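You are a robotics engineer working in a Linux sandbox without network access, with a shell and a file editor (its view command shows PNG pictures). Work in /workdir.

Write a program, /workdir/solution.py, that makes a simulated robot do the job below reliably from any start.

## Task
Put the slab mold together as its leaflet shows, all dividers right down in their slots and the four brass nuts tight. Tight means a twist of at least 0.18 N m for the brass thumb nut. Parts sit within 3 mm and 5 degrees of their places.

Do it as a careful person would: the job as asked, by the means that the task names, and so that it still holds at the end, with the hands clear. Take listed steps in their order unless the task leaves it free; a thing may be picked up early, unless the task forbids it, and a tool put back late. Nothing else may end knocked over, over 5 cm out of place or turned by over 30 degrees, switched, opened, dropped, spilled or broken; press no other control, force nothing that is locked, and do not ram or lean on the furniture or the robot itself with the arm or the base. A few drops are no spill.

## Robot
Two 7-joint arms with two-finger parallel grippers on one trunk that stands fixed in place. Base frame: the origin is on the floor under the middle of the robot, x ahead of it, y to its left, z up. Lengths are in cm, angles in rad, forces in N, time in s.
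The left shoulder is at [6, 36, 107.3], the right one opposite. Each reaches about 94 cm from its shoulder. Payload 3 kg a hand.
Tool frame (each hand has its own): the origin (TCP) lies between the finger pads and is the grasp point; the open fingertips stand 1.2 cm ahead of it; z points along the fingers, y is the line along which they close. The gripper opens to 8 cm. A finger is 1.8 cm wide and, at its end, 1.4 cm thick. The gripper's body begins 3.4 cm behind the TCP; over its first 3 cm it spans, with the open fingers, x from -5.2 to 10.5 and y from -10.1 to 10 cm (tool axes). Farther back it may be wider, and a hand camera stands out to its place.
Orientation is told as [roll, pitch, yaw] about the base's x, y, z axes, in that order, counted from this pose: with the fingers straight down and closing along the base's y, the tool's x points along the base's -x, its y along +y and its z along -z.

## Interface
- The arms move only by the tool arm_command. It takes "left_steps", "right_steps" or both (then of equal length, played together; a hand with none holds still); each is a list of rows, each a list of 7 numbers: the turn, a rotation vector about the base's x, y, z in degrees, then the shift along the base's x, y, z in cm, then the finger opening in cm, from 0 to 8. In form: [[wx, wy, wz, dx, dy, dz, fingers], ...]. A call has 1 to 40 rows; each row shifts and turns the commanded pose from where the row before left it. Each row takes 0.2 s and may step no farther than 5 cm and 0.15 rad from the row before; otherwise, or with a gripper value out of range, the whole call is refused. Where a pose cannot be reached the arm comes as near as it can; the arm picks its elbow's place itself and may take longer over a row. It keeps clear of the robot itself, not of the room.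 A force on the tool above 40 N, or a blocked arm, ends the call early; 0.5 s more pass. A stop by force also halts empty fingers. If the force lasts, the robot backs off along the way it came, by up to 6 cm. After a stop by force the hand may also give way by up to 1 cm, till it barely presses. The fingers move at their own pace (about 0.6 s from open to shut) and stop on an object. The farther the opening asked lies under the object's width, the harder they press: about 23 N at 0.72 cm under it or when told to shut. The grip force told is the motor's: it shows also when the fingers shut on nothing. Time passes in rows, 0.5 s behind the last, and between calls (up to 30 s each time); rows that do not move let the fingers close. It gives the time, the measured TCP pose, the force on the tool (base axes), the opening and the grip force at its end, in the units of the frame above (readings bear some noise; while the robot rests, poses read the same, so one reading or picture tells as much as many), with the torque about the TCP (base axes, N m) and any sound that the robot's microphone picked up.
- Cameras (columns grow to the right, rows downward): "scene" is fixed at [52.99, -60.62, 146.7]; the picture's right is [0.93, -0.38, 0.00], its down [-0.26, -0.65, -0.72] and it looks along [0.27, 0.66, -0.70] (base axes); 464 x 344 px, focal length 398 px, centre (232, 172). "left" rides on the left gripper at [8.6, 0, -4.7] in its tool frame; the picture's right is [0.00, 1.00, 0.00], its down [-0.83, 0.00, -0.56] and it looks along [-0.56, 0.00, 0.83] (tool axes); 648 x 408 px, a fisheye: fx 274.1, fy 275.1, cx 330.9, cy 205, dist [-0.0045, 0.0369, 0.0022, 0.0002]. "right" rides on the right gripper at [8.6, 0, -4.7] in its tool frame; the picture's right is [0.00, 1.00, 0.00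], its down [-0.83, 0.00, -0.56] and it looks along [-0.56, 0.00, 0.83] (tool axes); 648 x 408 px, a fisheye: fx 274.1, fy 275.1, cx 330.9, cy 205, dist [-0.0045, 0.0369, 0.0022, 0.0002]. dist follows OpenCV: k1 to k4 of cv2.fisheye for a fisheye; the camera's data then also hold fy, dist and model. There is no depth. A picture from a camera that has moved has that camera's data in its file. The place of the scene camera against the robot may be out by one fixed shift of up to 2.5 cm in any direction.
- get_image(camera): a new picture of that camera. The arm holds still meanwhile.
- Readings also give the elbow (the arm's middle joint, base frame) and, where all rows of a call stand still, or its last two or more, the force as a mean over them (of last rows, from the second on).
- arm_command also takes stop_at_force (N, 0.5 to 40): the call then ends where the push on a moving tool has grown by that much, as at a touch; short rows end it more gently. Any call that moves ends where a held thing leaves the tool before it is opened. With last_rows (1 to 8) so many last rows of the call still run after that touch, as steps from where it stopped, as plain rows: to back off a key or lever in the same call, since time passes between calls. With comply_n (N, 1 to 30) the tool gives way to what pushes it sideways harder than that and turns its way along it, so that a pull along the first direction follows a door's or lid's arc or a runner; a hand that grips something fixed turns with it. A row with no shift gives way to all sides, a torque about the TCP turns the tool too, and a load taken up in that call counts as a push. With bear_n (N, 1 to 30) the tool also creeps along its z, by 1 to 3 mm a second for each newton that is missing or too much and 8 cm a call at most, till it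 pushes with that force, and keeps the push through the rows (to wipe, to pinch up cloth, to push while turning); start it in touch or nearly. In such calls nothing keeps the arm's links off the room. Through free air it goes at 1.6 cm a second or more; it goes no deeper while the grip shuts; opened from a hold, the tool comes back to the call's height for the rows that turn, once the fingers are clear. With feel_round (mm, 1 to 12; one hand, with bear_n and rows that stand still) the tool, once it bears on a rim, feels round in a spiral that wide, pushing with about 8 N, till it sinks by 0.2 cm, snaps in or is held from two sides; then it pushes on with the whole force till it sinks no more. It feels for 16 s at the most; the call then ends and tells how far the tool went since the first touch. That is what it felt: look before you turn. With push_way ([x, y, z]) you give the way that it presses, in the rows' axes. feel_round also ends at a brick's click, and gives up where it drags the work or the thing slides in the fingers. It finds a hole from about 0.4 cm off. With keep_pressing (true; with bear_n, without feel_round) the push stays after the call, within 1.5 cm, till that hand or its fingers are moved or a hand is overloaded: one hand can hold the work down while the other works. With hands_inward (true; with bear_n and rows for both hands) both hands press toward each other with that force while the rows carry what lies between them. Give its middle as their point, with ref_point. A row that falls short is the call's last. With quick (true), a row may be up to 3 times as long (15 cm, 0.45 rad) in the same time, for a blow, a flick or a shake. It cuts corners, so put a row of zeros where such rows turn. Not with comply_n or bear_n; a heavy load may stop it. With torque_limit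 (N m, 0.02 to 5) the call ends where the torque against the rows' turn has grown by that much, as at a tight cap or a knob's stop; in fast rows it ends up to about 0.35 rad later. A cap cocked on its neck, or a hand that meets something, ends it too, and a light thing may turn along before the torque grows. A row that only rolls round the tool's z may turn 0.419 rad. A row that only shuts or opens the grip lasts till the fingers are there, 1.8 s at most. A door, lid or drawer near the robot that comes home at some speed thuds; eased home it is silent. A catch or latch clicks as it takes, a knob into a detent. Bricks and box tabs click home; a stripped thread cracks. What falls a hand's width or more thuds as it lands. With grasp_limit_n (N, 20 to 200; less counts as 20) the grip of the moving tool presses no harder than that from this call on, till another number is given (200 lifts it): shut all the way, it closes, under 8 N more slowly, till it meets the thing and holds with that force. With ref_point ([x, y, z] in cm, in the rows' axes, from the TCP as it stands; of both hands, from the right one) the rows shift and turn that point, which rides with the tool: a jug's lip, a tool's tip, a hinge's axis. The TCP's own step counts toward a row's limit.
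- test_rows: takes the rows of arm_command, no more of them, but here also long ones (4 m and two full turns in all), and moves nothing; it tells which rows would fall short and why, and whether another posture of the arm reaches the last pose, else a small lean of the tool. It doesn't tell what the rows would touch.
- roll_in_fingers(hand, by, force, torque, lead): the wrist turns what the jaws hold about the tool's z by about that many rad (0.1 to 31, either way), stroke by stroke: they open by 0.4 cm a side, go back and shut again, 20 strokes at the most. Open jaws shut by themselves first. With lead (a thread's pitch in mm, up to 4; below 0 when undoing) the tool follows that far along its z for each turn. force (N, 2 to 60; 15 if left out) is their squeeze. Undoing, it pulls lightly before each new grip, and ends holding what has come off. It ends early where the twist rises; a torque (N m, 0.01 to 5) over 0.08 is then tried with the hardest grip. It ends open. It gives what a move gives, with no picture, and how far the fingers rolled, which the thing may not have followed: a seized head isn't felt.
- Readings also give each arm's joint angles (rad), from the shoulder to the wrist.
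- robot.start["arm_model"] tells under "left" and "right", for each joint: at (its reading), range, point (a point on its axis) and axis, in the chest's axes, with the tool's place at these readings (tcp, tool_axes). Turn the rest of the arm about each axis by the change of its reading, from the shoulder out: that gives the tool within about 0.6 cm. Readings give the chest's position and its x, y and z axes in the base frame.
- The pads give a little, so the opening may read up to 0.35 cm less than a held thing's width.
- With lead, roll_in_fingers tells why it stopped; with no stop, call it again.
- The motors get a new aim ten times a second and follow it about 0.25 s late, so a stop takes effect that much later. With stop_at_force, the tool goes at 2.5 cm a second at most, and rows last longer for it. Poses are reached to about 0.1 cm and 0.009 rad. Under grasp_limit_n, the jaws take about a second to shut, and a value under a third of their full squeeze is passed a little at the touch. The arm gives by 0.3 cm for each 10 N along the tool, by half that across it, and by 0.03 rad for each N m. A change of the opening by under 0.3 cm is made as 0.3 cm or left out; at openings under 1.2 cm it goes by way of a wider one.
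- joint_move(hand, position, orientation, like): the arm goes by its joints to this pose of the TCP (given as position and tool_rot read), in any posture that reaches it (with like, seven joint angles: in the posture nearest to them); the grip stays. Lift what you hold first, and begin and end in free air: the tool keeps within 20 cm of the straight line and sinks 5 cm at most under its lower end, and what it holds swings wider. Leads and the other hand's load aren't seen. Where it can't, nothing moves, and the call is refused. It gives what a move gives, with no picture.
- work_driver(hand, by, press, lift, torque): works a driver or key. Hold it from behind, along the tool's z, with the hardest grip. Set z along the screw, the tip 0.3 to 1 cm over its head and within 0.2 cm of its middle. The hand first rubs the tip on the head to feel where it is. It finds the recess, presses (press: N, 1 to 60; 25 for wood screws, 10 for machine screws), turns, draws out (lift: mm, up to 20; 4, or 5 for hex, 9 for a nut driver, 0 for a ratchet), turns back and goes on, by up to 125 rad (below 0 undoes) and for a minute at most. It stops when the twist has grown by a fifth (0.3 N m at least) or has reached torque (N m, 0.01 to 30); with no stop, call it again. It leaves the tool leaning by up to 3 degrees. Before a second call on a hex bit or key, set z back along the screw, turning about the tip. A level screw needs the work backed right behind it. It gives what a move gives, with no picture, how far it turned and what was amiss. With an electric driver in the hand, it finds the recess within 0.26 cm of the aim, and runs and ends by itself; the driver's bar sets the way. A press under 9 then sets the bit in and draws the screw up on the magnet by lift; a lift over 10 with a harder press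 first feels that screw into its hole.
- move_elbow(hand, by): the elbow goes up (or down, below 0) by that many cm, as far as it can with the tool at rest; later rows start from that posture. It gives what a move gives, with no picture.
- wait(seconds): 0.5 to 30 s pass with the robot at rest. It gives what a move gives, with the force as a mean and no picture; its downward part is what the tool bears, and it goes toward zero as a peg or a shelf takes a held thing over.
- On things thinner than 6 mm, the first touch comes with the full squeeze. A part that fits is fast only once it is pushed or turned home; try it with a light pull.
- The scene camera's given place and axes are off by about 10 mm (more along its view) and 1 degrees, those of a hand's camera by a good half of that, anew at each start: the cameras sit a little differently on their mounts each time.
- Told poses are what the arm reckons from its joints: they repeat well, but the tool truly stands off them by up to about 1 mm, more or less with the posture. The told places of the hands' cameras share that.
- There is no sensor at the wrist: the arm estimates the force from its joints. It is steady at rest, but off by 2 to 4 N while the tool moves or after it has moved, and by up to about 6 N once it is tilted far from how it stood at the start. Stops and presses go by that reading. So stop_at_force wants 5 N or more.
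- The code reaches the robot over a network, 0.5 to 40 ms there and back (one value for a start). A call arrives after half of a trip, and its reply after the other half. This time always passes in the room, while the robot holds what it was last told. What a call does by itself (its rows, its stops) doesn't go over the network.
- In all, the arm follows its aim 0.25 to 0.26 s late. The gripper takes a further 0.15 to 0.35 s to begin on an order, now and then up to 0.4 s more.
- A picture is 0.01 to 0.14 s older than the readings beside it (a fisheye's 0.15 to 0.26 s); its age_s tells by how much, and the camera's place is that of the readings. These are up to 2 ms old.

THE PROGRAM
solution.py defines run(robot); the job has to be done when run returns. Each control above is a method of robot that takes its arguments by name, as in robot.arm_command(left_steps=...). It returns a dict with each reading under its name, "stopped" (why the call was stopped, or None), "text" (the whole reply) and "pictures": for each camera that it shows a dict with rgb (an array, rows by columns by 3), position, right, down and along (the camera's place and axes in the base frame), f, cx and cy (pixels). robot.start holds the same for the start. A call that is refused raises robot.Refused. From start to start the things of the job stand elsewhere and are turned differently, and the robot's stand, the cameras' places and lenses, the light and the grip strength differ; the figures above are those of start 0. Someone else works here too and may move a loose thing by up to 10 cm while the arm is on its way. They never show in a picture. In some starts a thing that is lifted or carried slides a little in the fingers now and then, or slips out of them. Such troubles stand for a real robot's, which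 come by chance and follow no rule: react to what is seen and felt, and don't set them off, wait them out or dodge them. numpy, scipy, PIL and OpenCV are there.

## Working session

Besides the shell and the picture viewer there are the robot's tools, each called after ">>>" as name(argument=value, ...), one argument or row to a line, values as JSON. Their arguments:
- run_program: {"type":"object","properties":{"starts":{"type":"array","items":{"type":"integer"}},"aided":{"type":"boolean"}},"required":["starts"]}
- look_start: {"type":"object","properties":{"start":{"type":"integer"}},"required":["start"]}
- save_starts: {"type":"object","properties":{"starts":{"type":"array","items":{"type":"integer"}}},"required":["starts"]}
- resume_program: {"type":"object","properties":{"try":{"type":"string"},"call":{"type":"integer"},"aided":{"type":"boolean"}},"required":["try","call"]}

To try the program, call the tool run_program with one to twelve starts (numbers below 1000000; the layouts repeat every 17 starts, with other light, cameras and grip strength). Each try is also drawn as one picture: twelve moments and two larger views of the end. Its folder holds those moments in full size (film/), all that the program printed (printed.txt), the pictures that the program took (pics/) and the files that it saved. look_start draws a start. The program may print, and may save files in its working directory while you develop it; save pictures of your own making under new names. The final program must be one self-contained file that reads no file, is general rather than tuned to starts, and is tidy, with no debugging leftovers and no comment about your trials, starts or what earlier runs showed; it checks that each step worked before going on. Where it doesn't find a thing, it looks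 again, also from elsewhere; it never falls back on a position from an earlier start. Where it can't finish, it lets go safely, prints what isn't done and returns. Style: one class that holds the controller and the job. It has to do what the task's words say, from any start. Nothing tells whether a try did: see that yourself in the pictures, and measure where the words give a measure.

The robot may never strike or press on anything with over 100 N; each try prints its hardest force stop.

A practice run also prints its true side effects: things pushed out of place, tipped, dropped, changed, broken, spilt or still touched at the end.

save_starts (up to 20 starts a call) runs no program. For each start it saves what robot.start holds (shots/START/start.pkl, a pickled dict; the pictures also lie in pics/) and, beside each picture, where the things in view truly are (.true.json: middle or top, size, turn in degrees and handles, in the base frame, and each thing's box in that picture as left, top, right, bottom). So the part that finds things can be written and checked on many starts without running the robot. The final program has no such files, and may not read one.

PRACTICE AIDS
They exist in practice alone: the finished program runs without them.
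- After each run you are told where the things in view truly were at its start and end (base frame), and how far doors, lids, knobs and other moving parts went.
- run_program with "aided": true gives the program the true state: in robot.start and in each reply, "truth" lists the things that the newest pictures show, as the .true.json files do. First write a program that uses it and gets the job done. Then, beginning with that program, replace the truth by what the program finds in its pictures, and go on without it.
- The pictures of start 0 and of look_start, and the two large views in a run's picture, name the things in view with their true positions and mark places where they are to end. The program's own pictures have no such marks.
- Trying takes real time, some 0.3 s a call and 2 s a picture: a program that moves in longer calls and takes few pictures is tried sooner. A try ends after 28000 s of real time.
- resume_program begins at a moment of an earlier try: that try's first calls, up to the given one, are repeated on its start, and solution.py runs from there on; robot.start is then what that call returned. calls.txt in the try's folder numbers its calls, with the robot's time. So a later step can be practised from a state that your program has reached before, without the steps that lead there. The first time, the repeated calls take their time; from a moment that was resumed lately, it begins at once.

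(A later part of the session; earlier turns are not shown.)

```bash
cd /workdir && wc -l src/*.py dev/*.py && cat src/a_head.py
```

```text
   267 src/a_head.py
   215 src/b_see.py
   150 src/c_find.py
   159 src/d_move.py
   293 src/e_job.py
    23 dev/basic.py
    15 dev/build.py
    16 dev/c1.py
     9 dev/dumps.py
     9 dev/ed.py
    23 dev/eng.py
   157 dev/eng2.py
    42 dev/g1.py
    43 dev/g2.py
    43 dev/g3.py
    21 dev/g4.py
    25 dev/lay.py
    16 dev/lib.py
    10 dev/mont.py
    28 dev/off.py
  1084 dev/sol.py
    18 dev/t_edge.py
    23 dev/t_find.py
    23 dev/t_plan.py
    18 dev/t_round.py
    97 dev/tail.py
    16 dev/x_nut.py
  2843 total
"""Puts the slab mold together: long walls, short walls, long dividers, cross dividers, nuts.

Each part is a small model of boxes and cylinders. Its pose comes from fitting the model's edges to the pictures
of the hand cameras, which are first calibrated on the mold's base. Lengths are in cm, angles in rad, and poses
are 4 x 4 matrices. A part's frame has its origin under its middle, x along its length, and its grooves on -y.
"""
from itertools import product
from types import SimpleNamespace as Record

import cv2
import numpy as np
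from scipy import ndimage
from scipy.spatial.transform import Rotation

SIDE = {'left': 1, 'right': -1}
DOWN = np.diag([-1., 1, -1, 1])
AREA = (54, 104, -38, 66)
ARM, WRIST, WRIST_OFFSET = 71.9, 20.7, 8.8
TRAVEL = 14.5
SPACING = np.array([.15, .06, .15])

TABLE, WHITE, BROWN, BLUE, YELLOW, BRASS, STEEL, WOOD, DARK, HAND, ANY = range(11)
TOP_COLOUR = np.array([(140, 145, 145), (225, 220, 205), (140, 95, 75), (70, 110, 155), (190, 155, 55),
                       (210, 175, 70), (150, 150, 150), (150, 110, 65), (30, 20, 16), (90, 90, 90)], float)
SIDE_COLOUR = TOP_COLOUR * np.array([1, .62, .55, .55, .6, .6, .8, .6, 1, 1])[:, None]

PLATE, WALL, STUD_TOP, NUT = 2.2, 4., 7.5, 1.4
STUD_X, STUD_Y, SHORT_X, BLUE_Y, YELLOW_X = 11.25, 6.9, 9.6, 2.05, (-5.49, -1.83, 1.83, 5.49)
HOLDER_FLOOR, HOLDER_PITCH = .6, 3.28
COUNT = {'long': 2, 'short': 2, 'blue': 2, 'yellow': 4, 'nut': 4}
TAKER = {'short': 'long', 'blue': 'short', 'yellow': 'long'}
NAME = {'long': 'long wall', 'short': 'short wall', 'blue': 'long divider', 'yellow': 'cross divider', 'nut': 'nut'}

# How far a pose may be off before a fit: along, across, up, roll, pitch, yaw.
ON_TABLE = (.5, .5, .05, .006, .003, .05)
GRASPED = (.2, .15, .06, .002, .004, .002)
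SLIPPED = (.3, .15, .2, .002, .1, .002)
IN_MOLD = (.08, .08, .1, .01, .005, .006)
BASE_SPREAD = (.3, .3, .04, .001, .001, .02)
ARM_SPREAD = (.05, .05, .05, .0015, .0015, .0015)

inv, norm = np.linalg.inv, np.linalg.norm


def pose(shift=(0, 0, 0), turn=(0, 0, 0)):
    frame = np.eye(4)
    frame[:3, :3], frame[:3, 3] = Rotation.from_rotvec(turn).as_matrix(), shift
    return frame


def level(x, y, z, yaw=0.):
    return pose((x, y, z), (0, 0, yaw))


def raised(frame, height):
    return pose((0, 0, height)) @ frame


def tool(place, yaw, lean=0.):
    """A tool pose with the fingers down; a positive lean lifts the camera."""
    return level(*place, yaw) @ pose(turn=(0, lean, 0)) @ DOWN


def apply(frame, points):
    return np.asarray(points) @ frame[:3, :3].T + frame[:3, 3]


def twist(frame):
    return np.r_[frame[:3, 3], Rotation.from_matrix(frame[:3, :3]).as_rotvec()]


def heading(frame):
    return np.arctan2(frame[1, 0], frame[0, 0])


def ramp(value, start, end):
    return np.clip((value - start) / (end - start), 0, 1)


def told_camera(shot):
    camera = pose(shot['position'])
    camera[:3, :3] = Rotation.from_matrix(np.c_[shot['right'], shot['down'], shot['along']]).as_matrix()
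    return camera


def link(frame, spread=None):
    """A pose that a fit may change, with the spread (3 shifts, 3 turns) of the belief in it; None is fixed."""
    return Record(frame=frame.copy(), belief=frame.copy(), spread=spread)


def product_of(links):
    frame = np.eye(4)
    for item in links:
        frame = frame @ item.frame
    return frame


def comb(length, y0, y1, z0, z1, cuts=()):
    """The boxes that are left of a bar after the cuts, each given as (middle, width)."""
    ends = [-length / 2] + [e for x, w in sorted(cuts) for e in (x - w / 2, x + w / 2)] + [length / 2]
    return [((a, y0, z0), (b, y1, z1)) for a, b in zip(ends[::2], ends[1::2])]


def solid(material, sharp, blunt=(), posts=(), holes=(), rounding=0.):
    """A shape of boxes and upright posts (x, y, radius, foot, top, material), with points along its edges.

    The blunt boxes stand for chamfered or rounded parts: their crosswise edges don't show.
    """
    boxes = np.array([*sharp, *blunt], float).reshape(-1, 2, 3)
    points, tangents, outward = [], [], []
    for (number, (low, high)), axis, a, b in product(enumerate(boxes), range(3), (0, 1), (0, 1)):
        if axis == 1 and number >= len(sharp):
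            continue
        across, count = [k for k in range(3) if k != axis], max(1, round((high - low)[axis] / SPACING[axis]))
        line = np.tile(low, (count, 1))
        line[:, across] += (high - low)[across] * (a, b)
        line[:, axis] += (np.arange(count) + .5) * (high - low)[axis] / count
        corners = np.dot(list(product((-1, 1), repeat=2)), np.eye(3)[across])
        beside = (line[:, None] - .01 * corners)[:, :, None]
        filled = ((beside > boxes[:, 0]) & (beside < boxes[:, 1])).all(3).any(2)
        edge = filled.sum(1) % 2 == 1
        points.append(line[edge])
        tangents.append(np.tile(np.eye(3)[axis], (edge.sum(), 1)))
        outward.append((filled @ corners * (filled.sum(1, keepdims=True) == 1))[edge])
    for x, y, radius, z in [(*ring[:3], z) for ring in (*posts, *holes) for z in ring[3:5]]:
        angle = np.linspace(0, 2 * np.pi, int(radius * 52), endpoint=False)
        points.append(np.c_[x + radius * np.cos(angle), y + radius * np.sin(angle), z + 0 * angle])
        tangents.append(np.c_[-np.sin(angle), np.cos(angle), 0 * angle])
        outward.append(0 * points[-1])
    points = np.vstack(points)
    return Record(material=material, boxes=boxes, posts=posts, holes=holes, points=points, rounding=rounding,
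                  tangents=np.vstack(tangents), outward=np.vstack(outward), bounds=np.array([points.min(0), points.max(0)]))


def mold_shapes(c=.15, w=.45, r=1.3, z0=.4, rh=.34, top=1.4):
    narrow, pair = [(x, .45) for x in YELLOW_X], [(-BLUE_Y, .45), (BLUE_Y, .45)]
    wide, mouths = [(-SHORT_X, 1.35), (SHORT_X, 1.35)], [(x, w + 2 * c) for x in YELLOW_X]
    tab, tab_top = comb(2.6, -.15, .15, WALL, 5.4), comb(2.6, -.15, .15, 5.4, 5.9)
    studs = [(a * STUD_X, b * STUD_Y, .3, PLATE, STUD_TOP, STEEL) for a in (-1, 1) for b in (-1, 1)]
    return {
        'base': solid(WHITE, comb(26, -8.6, 8.6, 0, PLATE), posts=studs, rounding=.1),
        'long': solid(BROWN, comb(24.4, -.3, .9, 0, WALL) + comb(24.4, -.9, -.3, 0, WALL, narrow + wide),
                      holes=[(a * STUD_X, 0, .37, 0, WALL) for a in (-1, 1)], rounding=.1),
        'short': solid(BROWN, comb(13, -.1, .6, 0, WALL) + comb(13, -.6, -.1, 0, WALL, pair), rounding=.1),
        'blue': solid(BLUE, comb(18.8, -.15, .15, 0, 1.9) + comb(18.8, -.15, .15, 1.9, 4 - c, [(x, w) for x in YELLOW_X])
                      + comb(18.8, -.15, .15, 4 - c, WALL, [(0, 18)]) + tab,
                      comb(18, -.15, .15, 4 - c, WALL, mouths) + tab_top),
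        'yellow': solid(YELLOW, comb(13, -.15, .15, 2, WALL) + comb(13, -.15, .15, 0, 2, pair) + tab, tab_top),
        'nut': solid(BRASS, [], posts=[(0, 0, r, z0, top, BRASS)], holes=[(0, 0, rh, z0, top)]),
        'holder': solid(WOOD, comb(11.2, -9.5, 9.5, 0, HOLDER_FLOOR) + comb(9.6, -9.5, 9.5, HOLDER_FLOOR, 1.8, [(0, 6.4)]))}


def gripper_boxes(width, extra=0.):
    """The gripper at an opening as boxes in the tool frame, each grown by the extra."""
    boxes = [((-1.3, -10.2, -5), (1.3, 10.2, -3.4)), ((-3, -10.2, -10), (3, 10.2, -4.2)),
             ((-5.2, -1.5, -8.2), (0, 1.5, -4.3)), ((0, -1.5, -12), (10.5, 1.5, -5.4)),
             ((7.6, -1.5, -8), (9.6, 1.5, -4.7)), ((-5, -5, -28), (5, 5, -10))]
    for side, (y0, y1, z0, z1) in product((-1, 1), ((0, 1.4, -.6, 1.2), (.1, 1.9, -1.4, -.6), (.3, 2.6, -3.4, -1.4))):
        near, far = sorted(side * (width / 2 + np.array([y0, y1])))
        boxes.append(((-.9, near, z0), (.9, far, z1)))
    return np.array(boxes) + np.array([[-extra], [extra]])


def box_distance(points, boxes):
    """The signed distance from each point to the nearest box."""
    gap = abs(points[:, None] - boxes.mean(1)) - (boxes[:, 1] - boxes[:, 0]) / 2
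    return (norm(np.maximum(gap, 0), axis=2) + np.minimum(gap.max(2), 0)).min(1)


def slab_hits(origin, directions, boxes):
    """Where rays enter each box, where they leave it, and where they enter its three slabs."""
    scale = 1 / np.where(abs(directions) < 1e-9, 1e-9, directions)[:, None]
    first, second = (boxes[:, 0] - origin) * scale, (boxes[:, 1] - origin) * scale
    entries = np.minimum(first, second)
    return entries.max(2), np.maximum(first, second).min(2), entries


def shape_hits(shape, origin, directions):
    """The depth, the normal and the material at which rays in the shape's frame meet it."""
    rows = np.arange(len(directions))
    depth, normal = np.full(len(rows), np.inf), np.zeros((len(rows), 3))
    material = np.full(len(rows), shape.material)
    if len(shape.boxes):
        enter, leave, entries = slab_hits(origin, directions, shape.boxes)
        enter = np.where((enter < leave) & (enter > 0), enter, np.inf)
        depth, axis = enter.min(1), entries[rows, enter.argmin(1)].argmax(1)
        normal[rows, axis] = -np.sign(directions[rows, axis])
    for x, y, radius, foot, top, skin in shape.posts:
        offset, flat, rise = origin[:2] - (x, y), directions[:, :2], directions[:, 2] + 1e-12
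        square, half = (flat ** 2).sum(1) + 1e-12, flat @ offset
        root = np.sqrt(np.maximum(half ** 2 - square * (offset @ offset - radius ** 2), 0))
        caps, mantle = np.sort([(foot - origin[2]) / rise, (top - origin[2]) / rise], 0), (-half - root) / square
        enter = np.maximum(caps[0], mantle)
        hit = (enter < np.minimum(caps[1], (root - half) / square)) & (enter > 0) & (enter < depth)
        outward = np.where((caps[0] > mantle)[:, None], np.outer(-np.sign(rise), (0, 0, 1)),
                           np.c_[(offset + enter[:, None] * flat) / radius, 0 * rise])
        depth[hit], normal[hit], material[hit] = enter[hit], outward[hit], skin
    spot = origin + np.where(np.isfinite(depth), depth, 0)[:, None] * directions
    for x, y, radius, _, _ in shape.holes:
        material[(norm(spot[:, :2] - (x, y), axis=1) < radius) & (abs(normal[:, 2]) > .5)] = DARK
    if shape.material == BROWN:
        material[((spot > shape.bounds[0] + .01) & (spot < shape.bounds[1] - .01)).all(1)] = DARK
    return depth, normal, material


def cast(origin, directions, scene, table):
    """Follows rays into a list of (shape, pose); gives their depth, the index met, its material and its colour."""
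    depth = np.where(directions[:, 2] < -1e-3, (table - .02 - origin[2]) / np.minimum(directions[:, 2], -1e-3), 1e4)
    index, material, facing = np.full(len(depth), -1), np.full(len(depth), TABLE), np.ones(len(depth))
    for k, (shape, frame) in enumerate(scene):
        start, ways = (origin - frame[:3, 3]) @ frame[:3, :3], directions @ frame[:3, :3]
        enter, leave, _ = slab_hits(start, ways, shape.bounds[None])
        near = np.flatnonzero((enter[:, 0] < np.minimum(leave[:, 0], depth)) & (leave[:, 0] > 0))
        if len(near):
            reach, normal, skin = shape_hits(shape, start, ways[near])
            hit = reach < depth[near]
            rays = near[hit]
            depth[rays], index[rays], material[rays] = reach[hit], k, skin[hit]
            facing[rays] = normal[hit] @ frame[2, :3]
    facing = facing.clip(0, 1)[:, None]
    return depth, index, material, TOP_COLOUR[material] * facing + SIDE_COLOUR[material] * (1 - facing)


def fisheye(lens, angle):
    return angle * np.polyval([*lens.dist[::-1], 1], angle ** 2)


def project(lens, points):
    """The pixels of points given in the camera's frame."""
    radius = np.hypot(points[..., 0], points[..., 1]) + 1e-12
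    scale = fisheye(lens, np.arctan2(radius, points[..., 2]).clip(0, 1.6)) / radius
    return lens.centre + lens.focal * points[..., :2] * scale[..., None]


def rays_of(lens, pixels):
    """The unit directions of pixels in the camera's frame."""
    flat, angles = (pixels - lens.centre) / lens.focal, np.linspace(0, 1.6, 400)
    radius = norm(flat, axis=-1, keepdims=True) + 1e-12
    angle = np.interp(radius, fisheye(lens, angles), angles)
    return np.concatenate([np.sin(angle) * flat / radius, np.cos(angle)], -1)


def in_picture(lens, pixels):
    return ((pixels > 5) & (pixels < lens.size - 6)).all(-1) & (norm((pixels - lens.centre) / lens.focal, axis=-1) < 1.1)


def tone(colour):
    """Colours on a scale on which a shadow shifts all three channels alike."""
    return np.log(np.maximum(colour, 0) + 25)


def colour_classes(image):
    """How much each pixel of a balanced picture looks like each material, from 0 to 255."""
    smooth = cv2.GaussianBlur(image, (0, 0), .8)
    log = np.log(smooth + 6)
    red, blue = log[..., 0] - log[..., 1], log[..., 2] - log[..., 1]
    tint, hue, light = np.hypot(red, blue), np.degrees(np.arctan2(-blue, red)), smooth.mean(2) / 144
    classes = {ANY: np.maximum(ramp(tint, .1, .16), ramp(light, 1.2, 1.35)),
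               WHITE: ramp(tint, .24, .18) * ramp(light, 1.12, 1.3),
               BROWN: ramp(tint, .14, .22) * ramp(hue, 5, 15) * ramp(hue, 52, 44),
               BLUE: ramp(-red, .08, .14) * ramp(blue - red, .05, .15),
               YELLOW: ramp(tint, .3, .5) * ramp(hue, 62, 70) * ramp(hue, 110, 100),
               WOOD: ramp(tint, .2, .3) * ramp(hue, 30, 40) * ramp(hue, 80, 70)}
    classes[BRASS] = np.maximum(classes[YELLOW], ramp(light, 1.15, 1.35) * ramp(abs(hue - 85), 35, 25))
    return {material: np.uint8(255 * share) for material, share in classes.items()}
```

```bash
cd /workdir && cat src/b_see.py
```

```text
class MoldBuilder:
    """The controller and the job."""

    def __init__(self, robot):
        self.robot, self.reading = robot, robot.start
        self.shapes, self.things, self.base = mold_shapes(), [], None
        self.table, self.clutter, self.ground = 74., np.zeros((0, 3)), None
        chest = np.array(self.reading['chest position'])
        self.shoulder = {hand: chest + robot.start['arm_model'][hand]['point'][0] for hand in SIDE}
        self.aim = {hand: self.tool_pose(hand) for hand in SIDE}
        self.opening = {hand: 8. for hand in SIDE}
        self.parked, self.searches = set(), 0
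        self.balance = {hand: np.ones(3, np.float32) for hand in SIDE}
        self.lens, self.mount = {}, {}
        for hand in SIDE:
            shot = robot.start['pictures'][hand]
            self.mount[hand] = link(inv(self.aim[hand]) @ told_camera(shot))
            self.lens[hand] = Record(centre=np.array([shot['cx'], shot['cy']]), dist=np.array(shot['dist']),
                                     focal=np.array([shot['f'], shot['fy']]), size=np.array(shot['rgb'].shape[1::-1]))

    # ------------------------------------------------------------------ things and their poses

    def tool_pose(self, hand):
        turn = Rotation.from_euler('xyz', self.reading[hand + '_tool_rot']).as_rotvec()
        return pose(self.reading[hand + '_position'], turn) @ DOWN

    def thing(self, kind, frame):
        """A thing rides on the table (carrier None), on the base, or in a hand (carrier is the hand's name)."""
        return Record(kind=kind, shape=self.shapes[kind], link=link(frame, ON_TABLE), carrier=None, slot=None)

    def chain(self, thing, view=None):
        if thing.carrier is None:
            return [thing.link]
        if thing.carrier is self.base:
            return [self.base.link, thing.link]
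        return [view.arms[thing.carrier] if view else link(self.tool_pose(thing.carrier)), thing.link, thing.grasp]

    def where(self, thing, view=None):
        return product_of(self.chain(thing, view))

    def camera_chain(self, view):
        return [view.arms[view.hand], self.mount[view.hand]]

    def camera(self, view):
        return product_of(self.camera_chain(view))

    def scene(self, view, things):
        """The things, and after them both grippers, as they stood for this picture."""
        return ([(thing.shape, self.where(thing, view)) for thing in things]
                + [(view.grippers[hand], view.arms[hand].frame) for hand in SIDE])

    # ------------------------------------------------------------------ pictures

    def look(self, hand, spread=None):
        """A picture by a hand at rest. With a spread, fits may take the arm to be so far off its reading."""
        self.reading = self.robot.wait(seconds=.6)
        shot = self.robot.get_image(camera=hand)['pictures'][hand]
        view = Record(hand=hand, lens=self.lens[hand], arms={}, grippers={})
        for other in SIDE:
            boxes = gripper_boxes(self.reading[other + '_grip_width'], .15)
            boxes = np.delete(boxes, (3, 4), 0) if other == hand else boxes
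            view.arms[other] = link(self.tool_pose(other))
            view.grippers[other] = Record(material=HAND, boxes=boxes, posts=(), holes=(),
                                          bounds=np.array([boxes[:, 0].min(0), boxes[:, 1].max(0)]))
        view.arms[hand] = link(told_camera(shot) @ inv(self.mount[hand].belief), spread)
        self.balance_colours(view, np.float32(shot['rgb']))
        view.image = shot['rgb'] * self.balance[hand]
        view.classes = colour_classes(view.image)
        return view

    def visible(self, view, points, things=()):
        """The pixels of points, and whether each is in the picture and hidden by neither a thing nor a gripper."""
        camera = self.camera(view)
        pixels = project(view.lens, apply(inv(camera), points))
        seen = in_picture(view.lens, pixels)
        ways = points[seen] - camera[:3, 3]
        distance = norm(ways, axis=1)
        seen[seen] = cast(camera[:3, 3], ways / distance[:, None], self.scene(view, things), 0)[0] > distance - .06
        return pixels, seen

    def balance_colours(self, view, raw):
        """Sets the camera's colour gains so that the bare table takes on its usual colour."""
        points = np.array(list(product(np.arange(59., 95), np.arange(-27., 44), [self.table])))
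        pixels, seen = self.visible(view, points, self.things)
        column, row = pixels[seen].round().astype(int).T
        log = np.log(raw[row, column] + 4)
        log = log[(np.ptp(log, axis=1) < .25) & (log.mean(1) > 3.8)]
        if len(log) > 40:
            usual = np.percentile(log, 40, axis=0)
            for _ in range(3):
                usual = np.median(log[np.argsort(np.ptp(log - usual, axis=1) + .3 * abs((log - usual).mean(1)))
                                      [:len(log) // 2]], 0)
            self.balance[view.hand] = np.float32(TOP_COLOUR[TABLE] / (np.exp(usual) - 4))

    # ------------------------------------------------------------------ fitting edges

    def expected_edges(self, view, scene, index, spacing):
        """The points on one shape's edges that should show in the picture, with the colour step across each."""
        (shape, frame), camera = scene[index], self.camera(view)
        eye, local = camera[:3, 3], inv(camera) @ frame
        points, tangents = [shape.points], [shape.tangents]
        for x, y, radius, foot, top, _ in shape.posts:
            away, z = inv(local)[:2, 3] - (x, y), np.arange(foot + .075, top, .15)
            for side in (-1, 1) if norm(away) > 1.05 * radius else ():
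                angle = np.arctan2(away[1], away[0]) + side * np.arccos(radius / norm(away))
                points.append(np.c_[x + radius * np.cos(angle) + 0 * z, y + radius * np.sin(angle) + 0 * z, z])
                tangents.append(np.tile((0, 0, 1.), (len(z), 1)))
        points, tangents = np.vstack(points), np.vstack(tangents)
        outward = np.vstack([shape.outward, 0 * points[len(shape.points):]])
        pixels = project(view.lens, apply(local, points))
        along = (project(view.lens, apply(local, points + .1 * SPACING * tangents)) - pixels) * 10
        keep = in_picture(view.lens, pixels) & (np.arange(len(points)) * .618034 % 1 < norm(along, axis=1) / spacing)
        ways = apply(frame, points[keep]) - eye
        distance = norm(ways, axis=1)
        keep[keep] = cast(eye, ways / distance[:, None], scene, self.table)[0] > distance - .06
        points, tangents, outward, pixels, along = (a[keep] for a in (points, tangents, outward, pixels, along))
        along /= norm(along, axis=1, keepdims=True)
        across = along[:, ::-1] * (1, -1)
        probes = pixels[:, None] + across[:, None] * np.array([-1.6, -.4, .4, 1.6, -3, 3])[:, None]
        _, met, material, colour = cast(eye, rays_of(view.lens, probes).reshape(-1, 3) @ camera[:3, :3].T, scene,
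                                        self.table)
        met, material, colour = met.reshape(-1, 6), material.reshape(-1, 6), tone(colour).reshape(-1, 6, 3)
        step = colour[:, 2] - colour[:, 1]
        size = norm(step, axis=1)
        uneven = norm(colour[:, 0] - colour[:, 1], axis=1) + norm(colour[:, 3] - colour[:, 2], axis=1)
        keep = (size > .2) & (uneven < .35 * size) & (material != HAND).all(1) & (met[:, 1:3] == index).any(1)
        aside = np.cross(tangents, points - inv(local)[:3, 3])
        aside /= norm(aside, axis=1, keepdims=True)
        jut = (aside * outward).sum(1, keepdims=True)
        points = (points - shape.rounding * aside * np.where(abs(jut) > 1, jut - np.sign(jut), .29 * jut))[keep]
        return Record(points=points, pixels=project(view.lens, apply(local, points)), along=along[keep], across=across[keep],
                      step=step[keep], lengthwise=abs(tangents[keep, 0]) > .999, crosswise=abs(tangents[keep, 1]) > .999)

    @staticmethod
    def measure_edges(view, edges, search):
        """Finds each expected edge within so many pixels; sets where it was found and how much that counts."""
        shifts, rows = np.arange(-search - 2, search + 2.01, .5), np.arange(len(edges.pixels))
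        spots = (edges.pixels[:, None, None] + edges.across[:, None, None] * shifts[:, None, None]
                 + edges.along[:, None, None] * np.array([[-.8], [.8]])).reshape(len(rows), -1, 2)
        profile = cv2.remap(view.image, np.float32(spots), None, cv2.INTER_CUBIC).reshape(len(rows), -1, 2, 3).mean(2)
        way = edges.step - .9 * edges.step.mean(1, keepdims=True)
        way /= norm(way, axis=1, keepdims=True)
        size = (edges.step * way).sum(1, keepdims=True)
        slope = 2 * ndimage.gaussian_filter1d((tone(profile) * way[:, None]).sum(2), 1.3, order=1)
        peaks = slope * (slope == ndimage.maximum_filter1d(slope, 3)) * (abs(shifts) <= search)
        best = (np.minimum(peaks, .25 * size) * np.exp(-.5 * (shifts / search) ** 2)).argmax(1).clip(3, len(shifts) - 4)
        edges.weight = ramp(peaks[rows, best] - np.maximum(.018, .04 * size[:, 0]), 0, .03)
        light = ndimage.gaussian_filter1d((profile.clip(0) / 255) ** 2.2, 1.3, axis=1, order=1)
        slope = (light * light[rows, best][:, None]).sum(2)
        for _ in range(2):
            best = best - 1 + np.argmax([slope[rows, best + k] for k in (-1, 0, 1)], 0)
        before, peak, after = (slope[rows, best + k] for k in (-1, 0, 1))
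        shift = shifts[best] + .25 * ((before - after) / np.minimum(before - 2 * peak + after, -1e-14)).clip(-1, 1)
        edges.found = edges.pixels + edges.across * shift[:, None]

    def edge_equations(self, edges, columns):
        """Sets the edges' misses in pixels and gives their derivatives by the links that have columns."""
        view, chain = edges.view, self.chain(edges.thing, edges.view)
        to_camera, world = inv(self.camera(view)), apply(product_of(chain), edges.points)
        pixels = project(view.lens, apply(to_camera, world[:, None] + np.r_[[[0, 0, 0]], np.eye(3) * 1e-3]))
        edges.miss = ((edges.found - pixels[:, 0]) * edges.across).sum(1)
        gradient = ((pixels[:, 1:] - pixels[:, :1]) * edges.across[:, None]).sum(2) * 1e3
        slopes = np.zeros((len(world), 6 * len(columns)))
        for sign, links in ((1, chain), (-1, self.camera_chain(view))):
            for k, item in enumerate(links):
                if id(item) in columns:
                    frame, first = product_of(links[:k + 1]), columns[id(item)]
                    local = gradient @ frame[:3, :3]
                    slopes[:, first:first + 6] += sign * np.c_[local, np.cross(apply(inv(frame), world), local)]
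        if isinstance(edges.thing.carrier, str) and edges.thing.kind != 'nut':
            slopes[np.ix_(~edges.crosswise, columns[id(edges.thing.link)] + np.array([0, 2, 4]))] = 0
        return slopes

    def fit(self, views, things, searches=(6, 3, 2)):
        """Fits the things' poses to the pictures, searching ever nearer; sets how well each one matches."""
        present = things + [other for other in self.things if all(other is not thing for thing in things)]
        links = [item for view in views for item in self.camera_chain(view)]
        links += [item for view in views for thing in things for item in self.chain(thing, view)]
        free = list({id(item): item for item in links if item.spread is not None}.values())
        columns, priors = {id(item): 6 * k for k, item in enumerate(free)}, [inv(item.belief) for item in free]
        stiffness = np.concatenate([item.spread for item in free]) ** -2.
        for search in searches:
            measured = []
            for view in views:
                scene = self.scene(view, present)
                for index, thing in enumerate(things):
                    edges = self.expected_edges(view, scene, index, max(1.5, search / 2))
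                    if len(edges.points):
                        edges.view, edges.thing = view, thing
                        self.measure_edges(view, edges, search)
                        measured.append(edges)
            for round_ in range(4):
                matrix = np.diag(stiffness)
                pull = -stiffness * np.concatenate([twist(prior @ item.frame) for prior, item in zip(priors, free)])
                for edges in measured:
                    slopes = self.edge_equations(edges, columns)
                    weight = edges.weight / (1 + (edges.miss / max(.4, search / (2 + round_))) ** 2) / .36
                    matrix += slopes.T @ (slopes * weight[:, None])
                    pull += slopes.T @ (weight * edges.miss)
                for item, change in zip(free, np.linalg.solve(matrix, pull).reshape(-1, 2, 3)):
                    item.frame = item.frame @ pose(*change)
        for thing in things:
            self.rate(thing, [edges for edges in measured if edges.thing is thing])
            if thing.carrier is None:
                thing.link.belief = level(*thing.link.frame[:2, 3], thing.link.belief[2, 3], heading(thing.link.frame))
        return measured

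    def rate(self, thing, measured):
        """Sets the number of a thing's edge points in view, the share that match, and the matches less the misses."""
        good = np.concatenate([[]] + [(abs(edges.miss) < 1) & (edges.weight > .2) for edges in measured])
        lengthwise = np.concatenate([[]] + [edges.lengthwise for edges in measured]) > 0
        thing.shown, thing.support = len(good), 2 * good.sum() - len(good)
        thing.match = min((good[part].sum() + 2) / (part.sum() + 4) for part in (lengthwise, ~lengthwise)
                          if part.sum() >= len(good) / 50)
```

```bash
cd /workdir && cat src/c_find.py src/d_move.py
```

```text
    # ------------------------------------------------------------------ finding things

    def render(self, views):
        """Notes for each picture which material the known things and the grippers put at each pixel."""
        for view in views:
            camera, (width, height) = self.camera(view), view.lens.size
            pixels = np.mgrid[:height:2, :width:2][::-1].transpose(1, 2, 0) + .5
            scene = self.scene(view, self.things)
            met = cast(camera[:3, 3], rays_of(view.lens, pixels).reshape(-1, 3) @ camera[:3, :3].T, scene, self.table)[1]
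            materials = np.uint8([shape.material for shape, _ in scene] + [TABLE])[met].reshape(pixels.shape[:2])
            view.known = cv2.resize(materials, (width, height), interpolation=cv2.INTER_NEAREST)

    def evidence(self, views, material, heights, cell):
        """For points over the table: in what share of the pictures they show a material that nothing explains."""
        axes = np.arange(*AREA[:2], cell), np.arange(*AREA[2:], cell), self.table + np.array(heights)
        points = np.stack(np.meshgrid(*axes, indexing='ij'), -1)
        total, count = np.zeros(points.shape[:3]), np.zeros(points.shape[:3])
        for view in views:
            camera = self.camera(view)
            explained = view.known != TABLE if material == ANY else np.isin(view.known, (material, HAND))
            explained = cv2.dilate(np.uint8(explained), np.ones((7, 7), np.uint8)) > 0
            steep = (camera[2, 3] - points[..., 2]) / norm(points - camera[:3, 3], axis=-1)
            used = steep > .45
            pixels = project(view.lens, apply(inv(camera), points[used]))
            column, row = pixels.clip(0, view.lens.size - 1).round().astype(int).T
            weight = steep[used] ** 4 * in_picture(view.lens, pixels) * ~explained[row, column]
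            total[used] += weight * view.classes[material][row, column] / 255
            count[used] += weight
        return total / (count + .03), points

    @staticmethod
    def footprints(chart, cell, length, width, rim):
        """The places (score, x, y, yaw) at which a rectangle stands out from its rim in a map, the best first."""
        half = int((np.hypot(length, width) / 2 + rim) / cell) + 2
        x, y = np.mgrid[-half:half + 1, -half:half + 1] * cell
        best, best_yaw = np.full(chart.shape, -1.), np.zeros(chart.shape)
        for yaw in np.arange(0, np.pi, .04 if length > width else 4):
            along, across = x * np.cos(yaw) + y * np.sin(yaw), y * np.cos(yaw) - x * np.sin(yaw)
            beyond = np.maximum(abs(along) - length / 2, abs(across) - width / 2)
            inside, around = ramp(beyond, cell / 2, -cell / 2), (beyond > cell) & (beyond < rim + cell)
            ends = around & (abs(along) > length / 2) & (abs(across) < max(width / 2, cell))
            kernel = inside / inside.sum() - .6 * around / around.sum() - .15 * ends / ends.sum()
            score = cv2.filter2D(chart, -1, kernel, borderType=cv2.BORDER_CONSTANT)
            best_yaw[score > best], best = yaw, np.maximum(score, best)
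        peaks = np.argwhere((best == ndimage.maximum_filter(best, int(2.5 / cell))) & (best > .25))
        return sorted(((best[i, j], AREA[0] + i * cell, AREA[2] + j * cell, best_yaw[i, j]) for i, j in peaks),
                      reverse=True)

    def nearest_views(self, views, place, count):
        def cost(view):
            return norm(self.camera(view)[:3, 3] - place) + 100 * (not self.visible(view, place[None])[1][0])
        return sorted(views, key=cost)[:count]

    def coloured(self, views, thing):
        """The share of a thing's faces that show its colour, and how many of their points are in view."""
        others, low, high = [other for other in self.things if other is not thing], *thing.shape.bounds
        points = np.array(list(product(*[np.linspace(a, b, int((b - a) / .5) + 3)[1:-1] for a, b in zip(low, high)])))
        points = points[box_distance(points, thing.shape.boxes) < -.1] if len(thing.shape.boxes) else points
        shares = []
        for view in views:
            pixels, seen = self.visible(view, apply(self.where(thing, view), points), others)
            column, row = pixels[seen].round().astype(int).T
            shares.extend(view.classes[thing.shape.material][row, column] / 255)
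        return (np.sum(shares) + 3) / (len(shares) + 3), len(shares)

    def overlaps(self, thing):
        """Whether the thing reaches well into one that is already known."""
        points = apply(self.where(thing), thing.shape.bounds.mean(0) + np.outer(
            np.linspace(-.4, .4, 9), (np.ptp(thing.shape.bounds[:, 0]), 0, 0)))
        return any((box_distance(apply(inv(self.where(other)), points), other.shape.bounds[None]) < .2).mean() > .3
                   for other in self.things if other.kind not in ('base', 'holder') and thing.kind != 'holder')

    def missing(self):
        return [kind for kind, count in COUNT.items() if sum(thing.kind == kind for thing in self.things) < count]

    def find_base(self, views):
        self.render(views)
        chart = self.evidence(views, WHITE, [PLATE], .5)[0][..., 0]
        for _, x, y, yaw in self.footprints(chart, .5, 26, 17.2, 2)[:1]:
            return level(x, y, self.table, yaw)
        raise RuntimeError('the base is not to be seen')

    def calibrate(self, views):
        """Fits the base, the table's height and both cameras' mounts to the pictures."""
        base = self.base
        views = [view for view in views if norm(self.camera(view)[:2, 3] - base.link.frame[:2, 3]) < 26]
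        for mount in self.mount.values():
            mount.spread = (.6, .6, 1.5, .01, .01, .01)
        for height, searches in ((.01, (14, 9, 5, 3)), (.5, (8, 5, 3, 2)), (.5, (3, 2))):
            base.link.spread = (1, 1, height, .001, .001, .1)
            self.fit(views, [base], searches)
        for mount in self.mount.values():
            mount.spread = None
        self.table = base.link.frame[2, 3]
        base.link = link(level(*base.link.frame[:3, 3], heading(base.link.frame)), BASE_SPREAD)
        if base.match < .55:
            raise RuntimeError('the cameras could not be calibrated on the base')

    def best_fit(self, guesses, views):
        """Fits rival guesses for one thing to the nearest pictures and gives the one that they bear out best."""
        views = self.nearest_views(views, guesses[0].link.frame[:3, 3], 6)
        for guess in guesses:
            self.fit(views, [guess], (8, 5, 3, 2))
        best = max(guesses, key=lambda guess: guess.support)
        best.colour = self.coloured(views, best)[0]
        return best

    def find_parts(self, views):
        """Adds the missing parts that these pictures show standing on the table or in the holder."""
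        added = []
        for kind in self.missing():
            self.render(views)
            length, width, height = np.ptp(self.shapes[kind].bounds, axis=0)
            foot, top = HOLDER_FLOOR * (kind in ('blue', 'yellow')), min(height, WALL)
            chart = self.evidence(views, self.shapes[kind].material, foot + top * np.array([.5, .9]), .25)[0].mean(2)
            size, fitted = (2.3, 2.3) if kind == 'nut' else (length, width), []
            for _, x, y, yaw in self.footprints(chart, .25, *size, 1.)[:25 if kind == 'nut' else 6]:
                guesses = [self.thing(kind, level(x, y, self.table + foot, yaw + turn))
                           for turn in (0, np.pi)[:1 + (kind in ('long', 'short'))]]
                if not self.overlaps(guesses[0]):
                    fitted.append(self.best_fit(guesses, views))
            for part in sorted(fitted, key=lambda part: -part.match * part.colour):
                if kind in self.missing() and part.match > .25 and part.colour > .4 and not self.overlaps(part):
                    self.things.append(part)
                    added.append(part)
        self.find_holder(views, [part for part in added if part.kind in ('blue', 'yellow')])
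        for part in added:
            self.best_fit([part], views)
            if part.match < .4 or part.colour < .6:
                self.forget(part)

    def find_holder(self, views, dividers):
        """The holder lies under the dividers that stand; it is tried with each of its slots at the first of them."""
        if dividers and not any(thing.kind == 'holder' for thing in self.things):
            under = level(*dividers[0].link.frame[:2, 3], self.table, heading(dividers[0].link.frame))
            guesses = [self.thing('holder', under @ pose((0, (k - 2.5) * HOLDER_PITCH, 0))) for k in range(6)]
            holder = self.best_fit(guesses, views)
            if holder.colour > .4:
                self.things.append(holder)

    def forget(self, thing):
        self.things = [other for other in self.things if other is not thing]

    def map_clutter(self, views):
        """Notes the outside of everything else that stands on the table, as points."""
        self.render(views)
        share, points = self.evidence(views, ANY, (.7, 1.7, 2.7, 3.7, 4.7, 6, 8, 11, 14), 1.)
        filled = np.logical_and.accumulate(share > .75, axis=2)
        self.clutter = points[filled & ~ndimage.binary_erosion(filled)]

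    # ------------------------------------------------------------------ moving

    def wrist_middle(self, hand, frame):
        """The yaw at which the wrist stands in the middle of its range, for a tool at this place."""
        x, y, _ = frame[:3, 3] - self.shoulder[hand]
        return np.arctan2(y, x) - .8 * SIDE[hand]

    def attitude(self, hand, frame):
        """A tool pose as place, tilt and yaw, with the yaw counted the way round that the wrist can go."""
        axis = np.cross((0, 0, 1), -frame[:3, 2])
        tilt = axis * np.arccos(min(1, -frame[2, 2])) / max(norm(axis), 1e-9)
        middle = self.wrist_middle(hand, frame)
        yaw = heading(pose(turn=-tilt) @ frame @ DOWN)
        return np.r_[frame[:3, 3], tilt, middle + (yaw - middle + np.pi) % (2 * np.pi) - np.pi]

    def spare_reach(self, hand, frame):
        """By how much the arm could stretch farther at this tool pose."""
        x, y, z = apply(inv(frame), self.shoulder[hand])
        return ARM - np.hypot(np.hypot(x, y) - WRIST_OFFSET, z + WRIST)

    def follow(self, hand, poses, opening=None, **options):
        """Moves through tool poses, one a row; tells whether the move ran to its end."""
        self.opening[hand] = self.opening[hand] if opening is None else opening
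        rows = [np.r_[np.degrees(twist(after @ inv(before))[3:]), (after - before)[:3, 3], self.opening[hand]].tolist()
                for before, after in zip([self.aim[hand]] + poses, poses)]
        for first in range(0, len(rows), 40):
            self.reading = self.robot.arm_command(**{hand + '_steps': rows[first:first + 40]}, **options)
            if self.reading['stopped']:
                break
        arrived = not self.reading['stopped'] and norm((self.tool_pose(hand) - poses[-1])[:3, 3]) < .8
        self.aim[hand] = poses[-1] if arrived else self.tool_pose(hand)
        return arrived

    def move(self, hand, goal, opening=None, step=3.5, **options):
        start, end = self.attitude(hand, self.aim[hand]), self.attitude(hand, goal)
        way = end - start
        count = int(max(norm(way[:3]) / step, (norm(way[3:6]) + abs(way[6])) / .14)) + 1
        between = np.linspace(start, end, count + 1)[1:]
        return self.follow(hand, [pose(a[:3], a[3:6]) @ level(0, 0, 0, a[6]) @ DOWN for a in between], opening, **options)

    def grip(self, hand, opening):
        self.follow(hand, [self.aim[hand]] * 7, opening)
        return self.reading[hand + '_grip_width']

    def rise(self, hand, height=TRAVEL):
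        missing = self.table + height - self.aim[hand][2, 3]
        return missing < .05 or (self.move(hand, raised(self.aim[hand], min(missing, 1.5)), step=.5)
                                 and self.move(hand, raised(self.aim[hand], max(missing - 1.5, 0)), step=1.5))

    def travel(self, hand, goal, opening=None):
        """Goes to a pose over the top of everything; larger turns are made near the robot, where there is room."""
        self.park(*(other for other in SIDE if other != hand))
        self.parked.discard(hand)
        self.rise(hand)
        start, over = self.aim[hand], raised(goal, max(0, self.table + TRAVEL - goal[2, 3]))
        stops = [over, goal]
        if norm(twist(inv(start) @ goal)[3:]) > .3:
            out = (start[:2, 3] + goal[:2, 3]) / 2 - self.shoulder[hand][:2]
            middle = np.r_[self.shoulder[hand][:2] + out * np.clip(norm(out), 58, 69) / norm(out),
                           max(start[2, 3], over[2, 3])]
            stops = [pose(middle - frame[:3, 3]) @ frame for frame in (start, goal)] + stops
        return all(self.move(hand, stop, opening) for stop in stops if not np.allclose(stop, self.aim[hand]))

    def park(self, *hands):
        """Takes hands out of the way, to their own side, and gives the arms their natural posture again."""
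        for hand in set(hands) - self.parked:
            self.rise(hand)
            self.reading = self.robot.joint_move(hand=hand, position=[62, 46 * SIDE[hand], self.table + 24],
                                                 orientation=[0, 0, 0], like=[0, .2, 0, 2.1, 0, .8, 0])
            self.aim[hand] = tool((62, 46 * SIDE[hand], self.table + 24), 0)
            self.parked.add(hand)

    # ------------------------------------------------------------------ planning

    def obstacles(self, *left_out):
        """Points on everything that stands about, but for the things left out and those in a hand."""
        points = [self.clutter]
        for thing in self.things:
            if not isinstance(thing.carrier, str) and all(thing is not other for other in left_out):
                points.append(apply(self.where(thing), thing.shape.points[::3]))
        return np.vstack(points)

    def pose_cost(self, hand, frame, opening, obstacles):
        """How awkward a tool pose is for the reach, the wrist and the room around the gripper."""
        spare = self.spare_reach(hand, frame)
        turned = abs(self.attitude(hand, frame)[6] - self.wrist_middle(hand, frame))
        if spare < .8 or turned > 2.7:
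            return np.inf
        boxes, local = gripper_boxes(opening), apply(inv(frame), obstacles)
        lowest = frame[2, 3] + (boxes * frame[2, :3]).min(1).sum(1).min()
        room = box_distance(local[(abs(local) < (12, 12, 14)).all(1)], boxes).min(initial=9)
        if room < .1 or lowest < self.table + .05:
            return np.inf
        return .4 * max(0, 3.5 - spare) ** 2 + .2 * turned + 4 * max(0, turned - 2.3) + 6 * max(0, .9 - room) ** 2

    @staticmethod
    def grasps(kind):
        """The ways (cost, tool pose in the part's frame, skew) to take a part. A skewed grip turns it into line."""
        offsets = {'long': (0, 2, -2, 3.7, -3.7, 5.5, -5.5, 7.5, -7.5), 'short': (0, 2, -2, 4, -4)}.get(kind, (0,))
        yaws = np.arange(0, 2 * np.pi, np.pi / 12 if kind == 'nut' else np.pi)
        skews = [0.] + [.25, -.25, .5, -.5, .75, -.75] * (kind in ('long', 'short'))
        for offset, yaw, lean, skew in product(offsets, yaws, np.radians(np.arange(-20, 41, 5)), skews):
            low = .2 + .87 * np.cos(lean) + .9 * abs(np.sin(lean))
            height = {'long': 2.8, 'short': 2.8, 'nut': low}.get(kind, 4.8)
            grasp = tool((offset, 0, height), yaw, lean) @ pose((0, 0, -.3))
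            yield .5 * abs(offset) + 3 * abs(lean) + 20 * abs(skew), grasp, skew

    @staticmethod
    def grip_pose(frame, grasp, skew):
        return frame @ pose(grasp[:3, 3]) @ pose(turn=(0, 0, skew)) @ pose(-grasp[:3, 3]) @ grasp

    @staticmethod
    def clear_opening(part, skew=0.):
        """An opening that goes round the part with some room."""
        return np.ptp(part.shape.bounds[:, 1]) + 1.2 + 4 * abs(skew)

    def plan(self, part, goals, upright=False):
        """The cheapest way to take a part and set it at one of the goals (cost, pose), or None."""
        here, others, best = self.where(part), self.obstacles(part), Record(cost=np.inf)
        outline, place_costs = part.shape.points[::3], {}
        around = np.vstack([others, apply(here, outline)])
        for (cost, grasp, skew), hand in product(sorted(self.grasps(part.kind), key=lambda way: way[0]), SIDE):
            if cost >= best.cost or (upright and grasp[2, 2] > -.9999):
                continue
            opening = self.clear_opening(part, skew)
            cost += self.pose_cost(hand, self.grip_pose(here, grasp, skew), opening, around)
            for k, (extra, goal) in enumerate(goals):
                key = hand, k, grasp.tobytes()
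                if cost + extra < best.cost and key not in place_costs:
                    place_costs[key] = self.pose_cost(hand, goal @ grasp, self.clear_opening(part), others)
                if cost + extra + place_costs.get(key, np.inf) < best.cost:
                    best = Record(cost=cost + extra + place_costs[key], part=part, hand=hand, grasp=grasp, skew=skew,
                                  goal=goal, index=k)
        return best if np.isfinite(best.cost) else None

    def resting_places(self, part, avoid=()):
        """Free places (cost, pose) to set a part down within easy reach, clear of the base poses to avoid."""
        here, others, places = self.where(part), self.obstacles(part), []
        for x, y, yaw in product(np.arange(60, 83, 2.), np.arange(*AREA[2:], 2.),
                                 (0.,) if part.kind == 'nut' else np.arange(4) * np.pi / 4):
            frame = level(x, y, self.table, yaw)
            ends = apply(frame, part.shape.bounds)
            spare = max(self.spare_reach(hand, tool((x, y, self.table + 3), 0)) for hand in SIDE)
            if spare > 4 and all(cv2.pointPolygonTest(self.ground, end[:2].tolist(), False) >= 0 for end in ends):
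                room = box_distance(apply(inv(frame), others), part.shape.bounds[None]).min()
                if room > 1.5 and not self.in_way(part, frame, [self.where(self.base), *avoid]):
                    places.append((.1 * norm((frame - here)[:2, 3]) + max(0, 4 - room), frame))
        places = sorted(places, key=lambda place: place[0])[:12]
        if part.kind == 'short' and avoid:
            taken = [other.link.frame[1, 3] for other in self.things if other.carrier is self.base]
            places += [(-3, self.where(self.base) @ pose((0, y, PLATE))) for y in (-2, 2)
                       if all(abs(y - other) > 2.5 for other in taken)]
        return [(cost, frame @ pose(turn=(0, 0, turn))) for cost, frame in places for turn in (0, np.pi)]

    def in_way(self, thing, frame, base_poses):
        """Whether a thing at this pose would touch the base at one of these poses."""
        points = apply(frame, thing.shape.points[::3])
        return any(box_distance(apply(inv(base), points), self.base.shape.bounds[None]).min() < 1 for base in base_poses)
```

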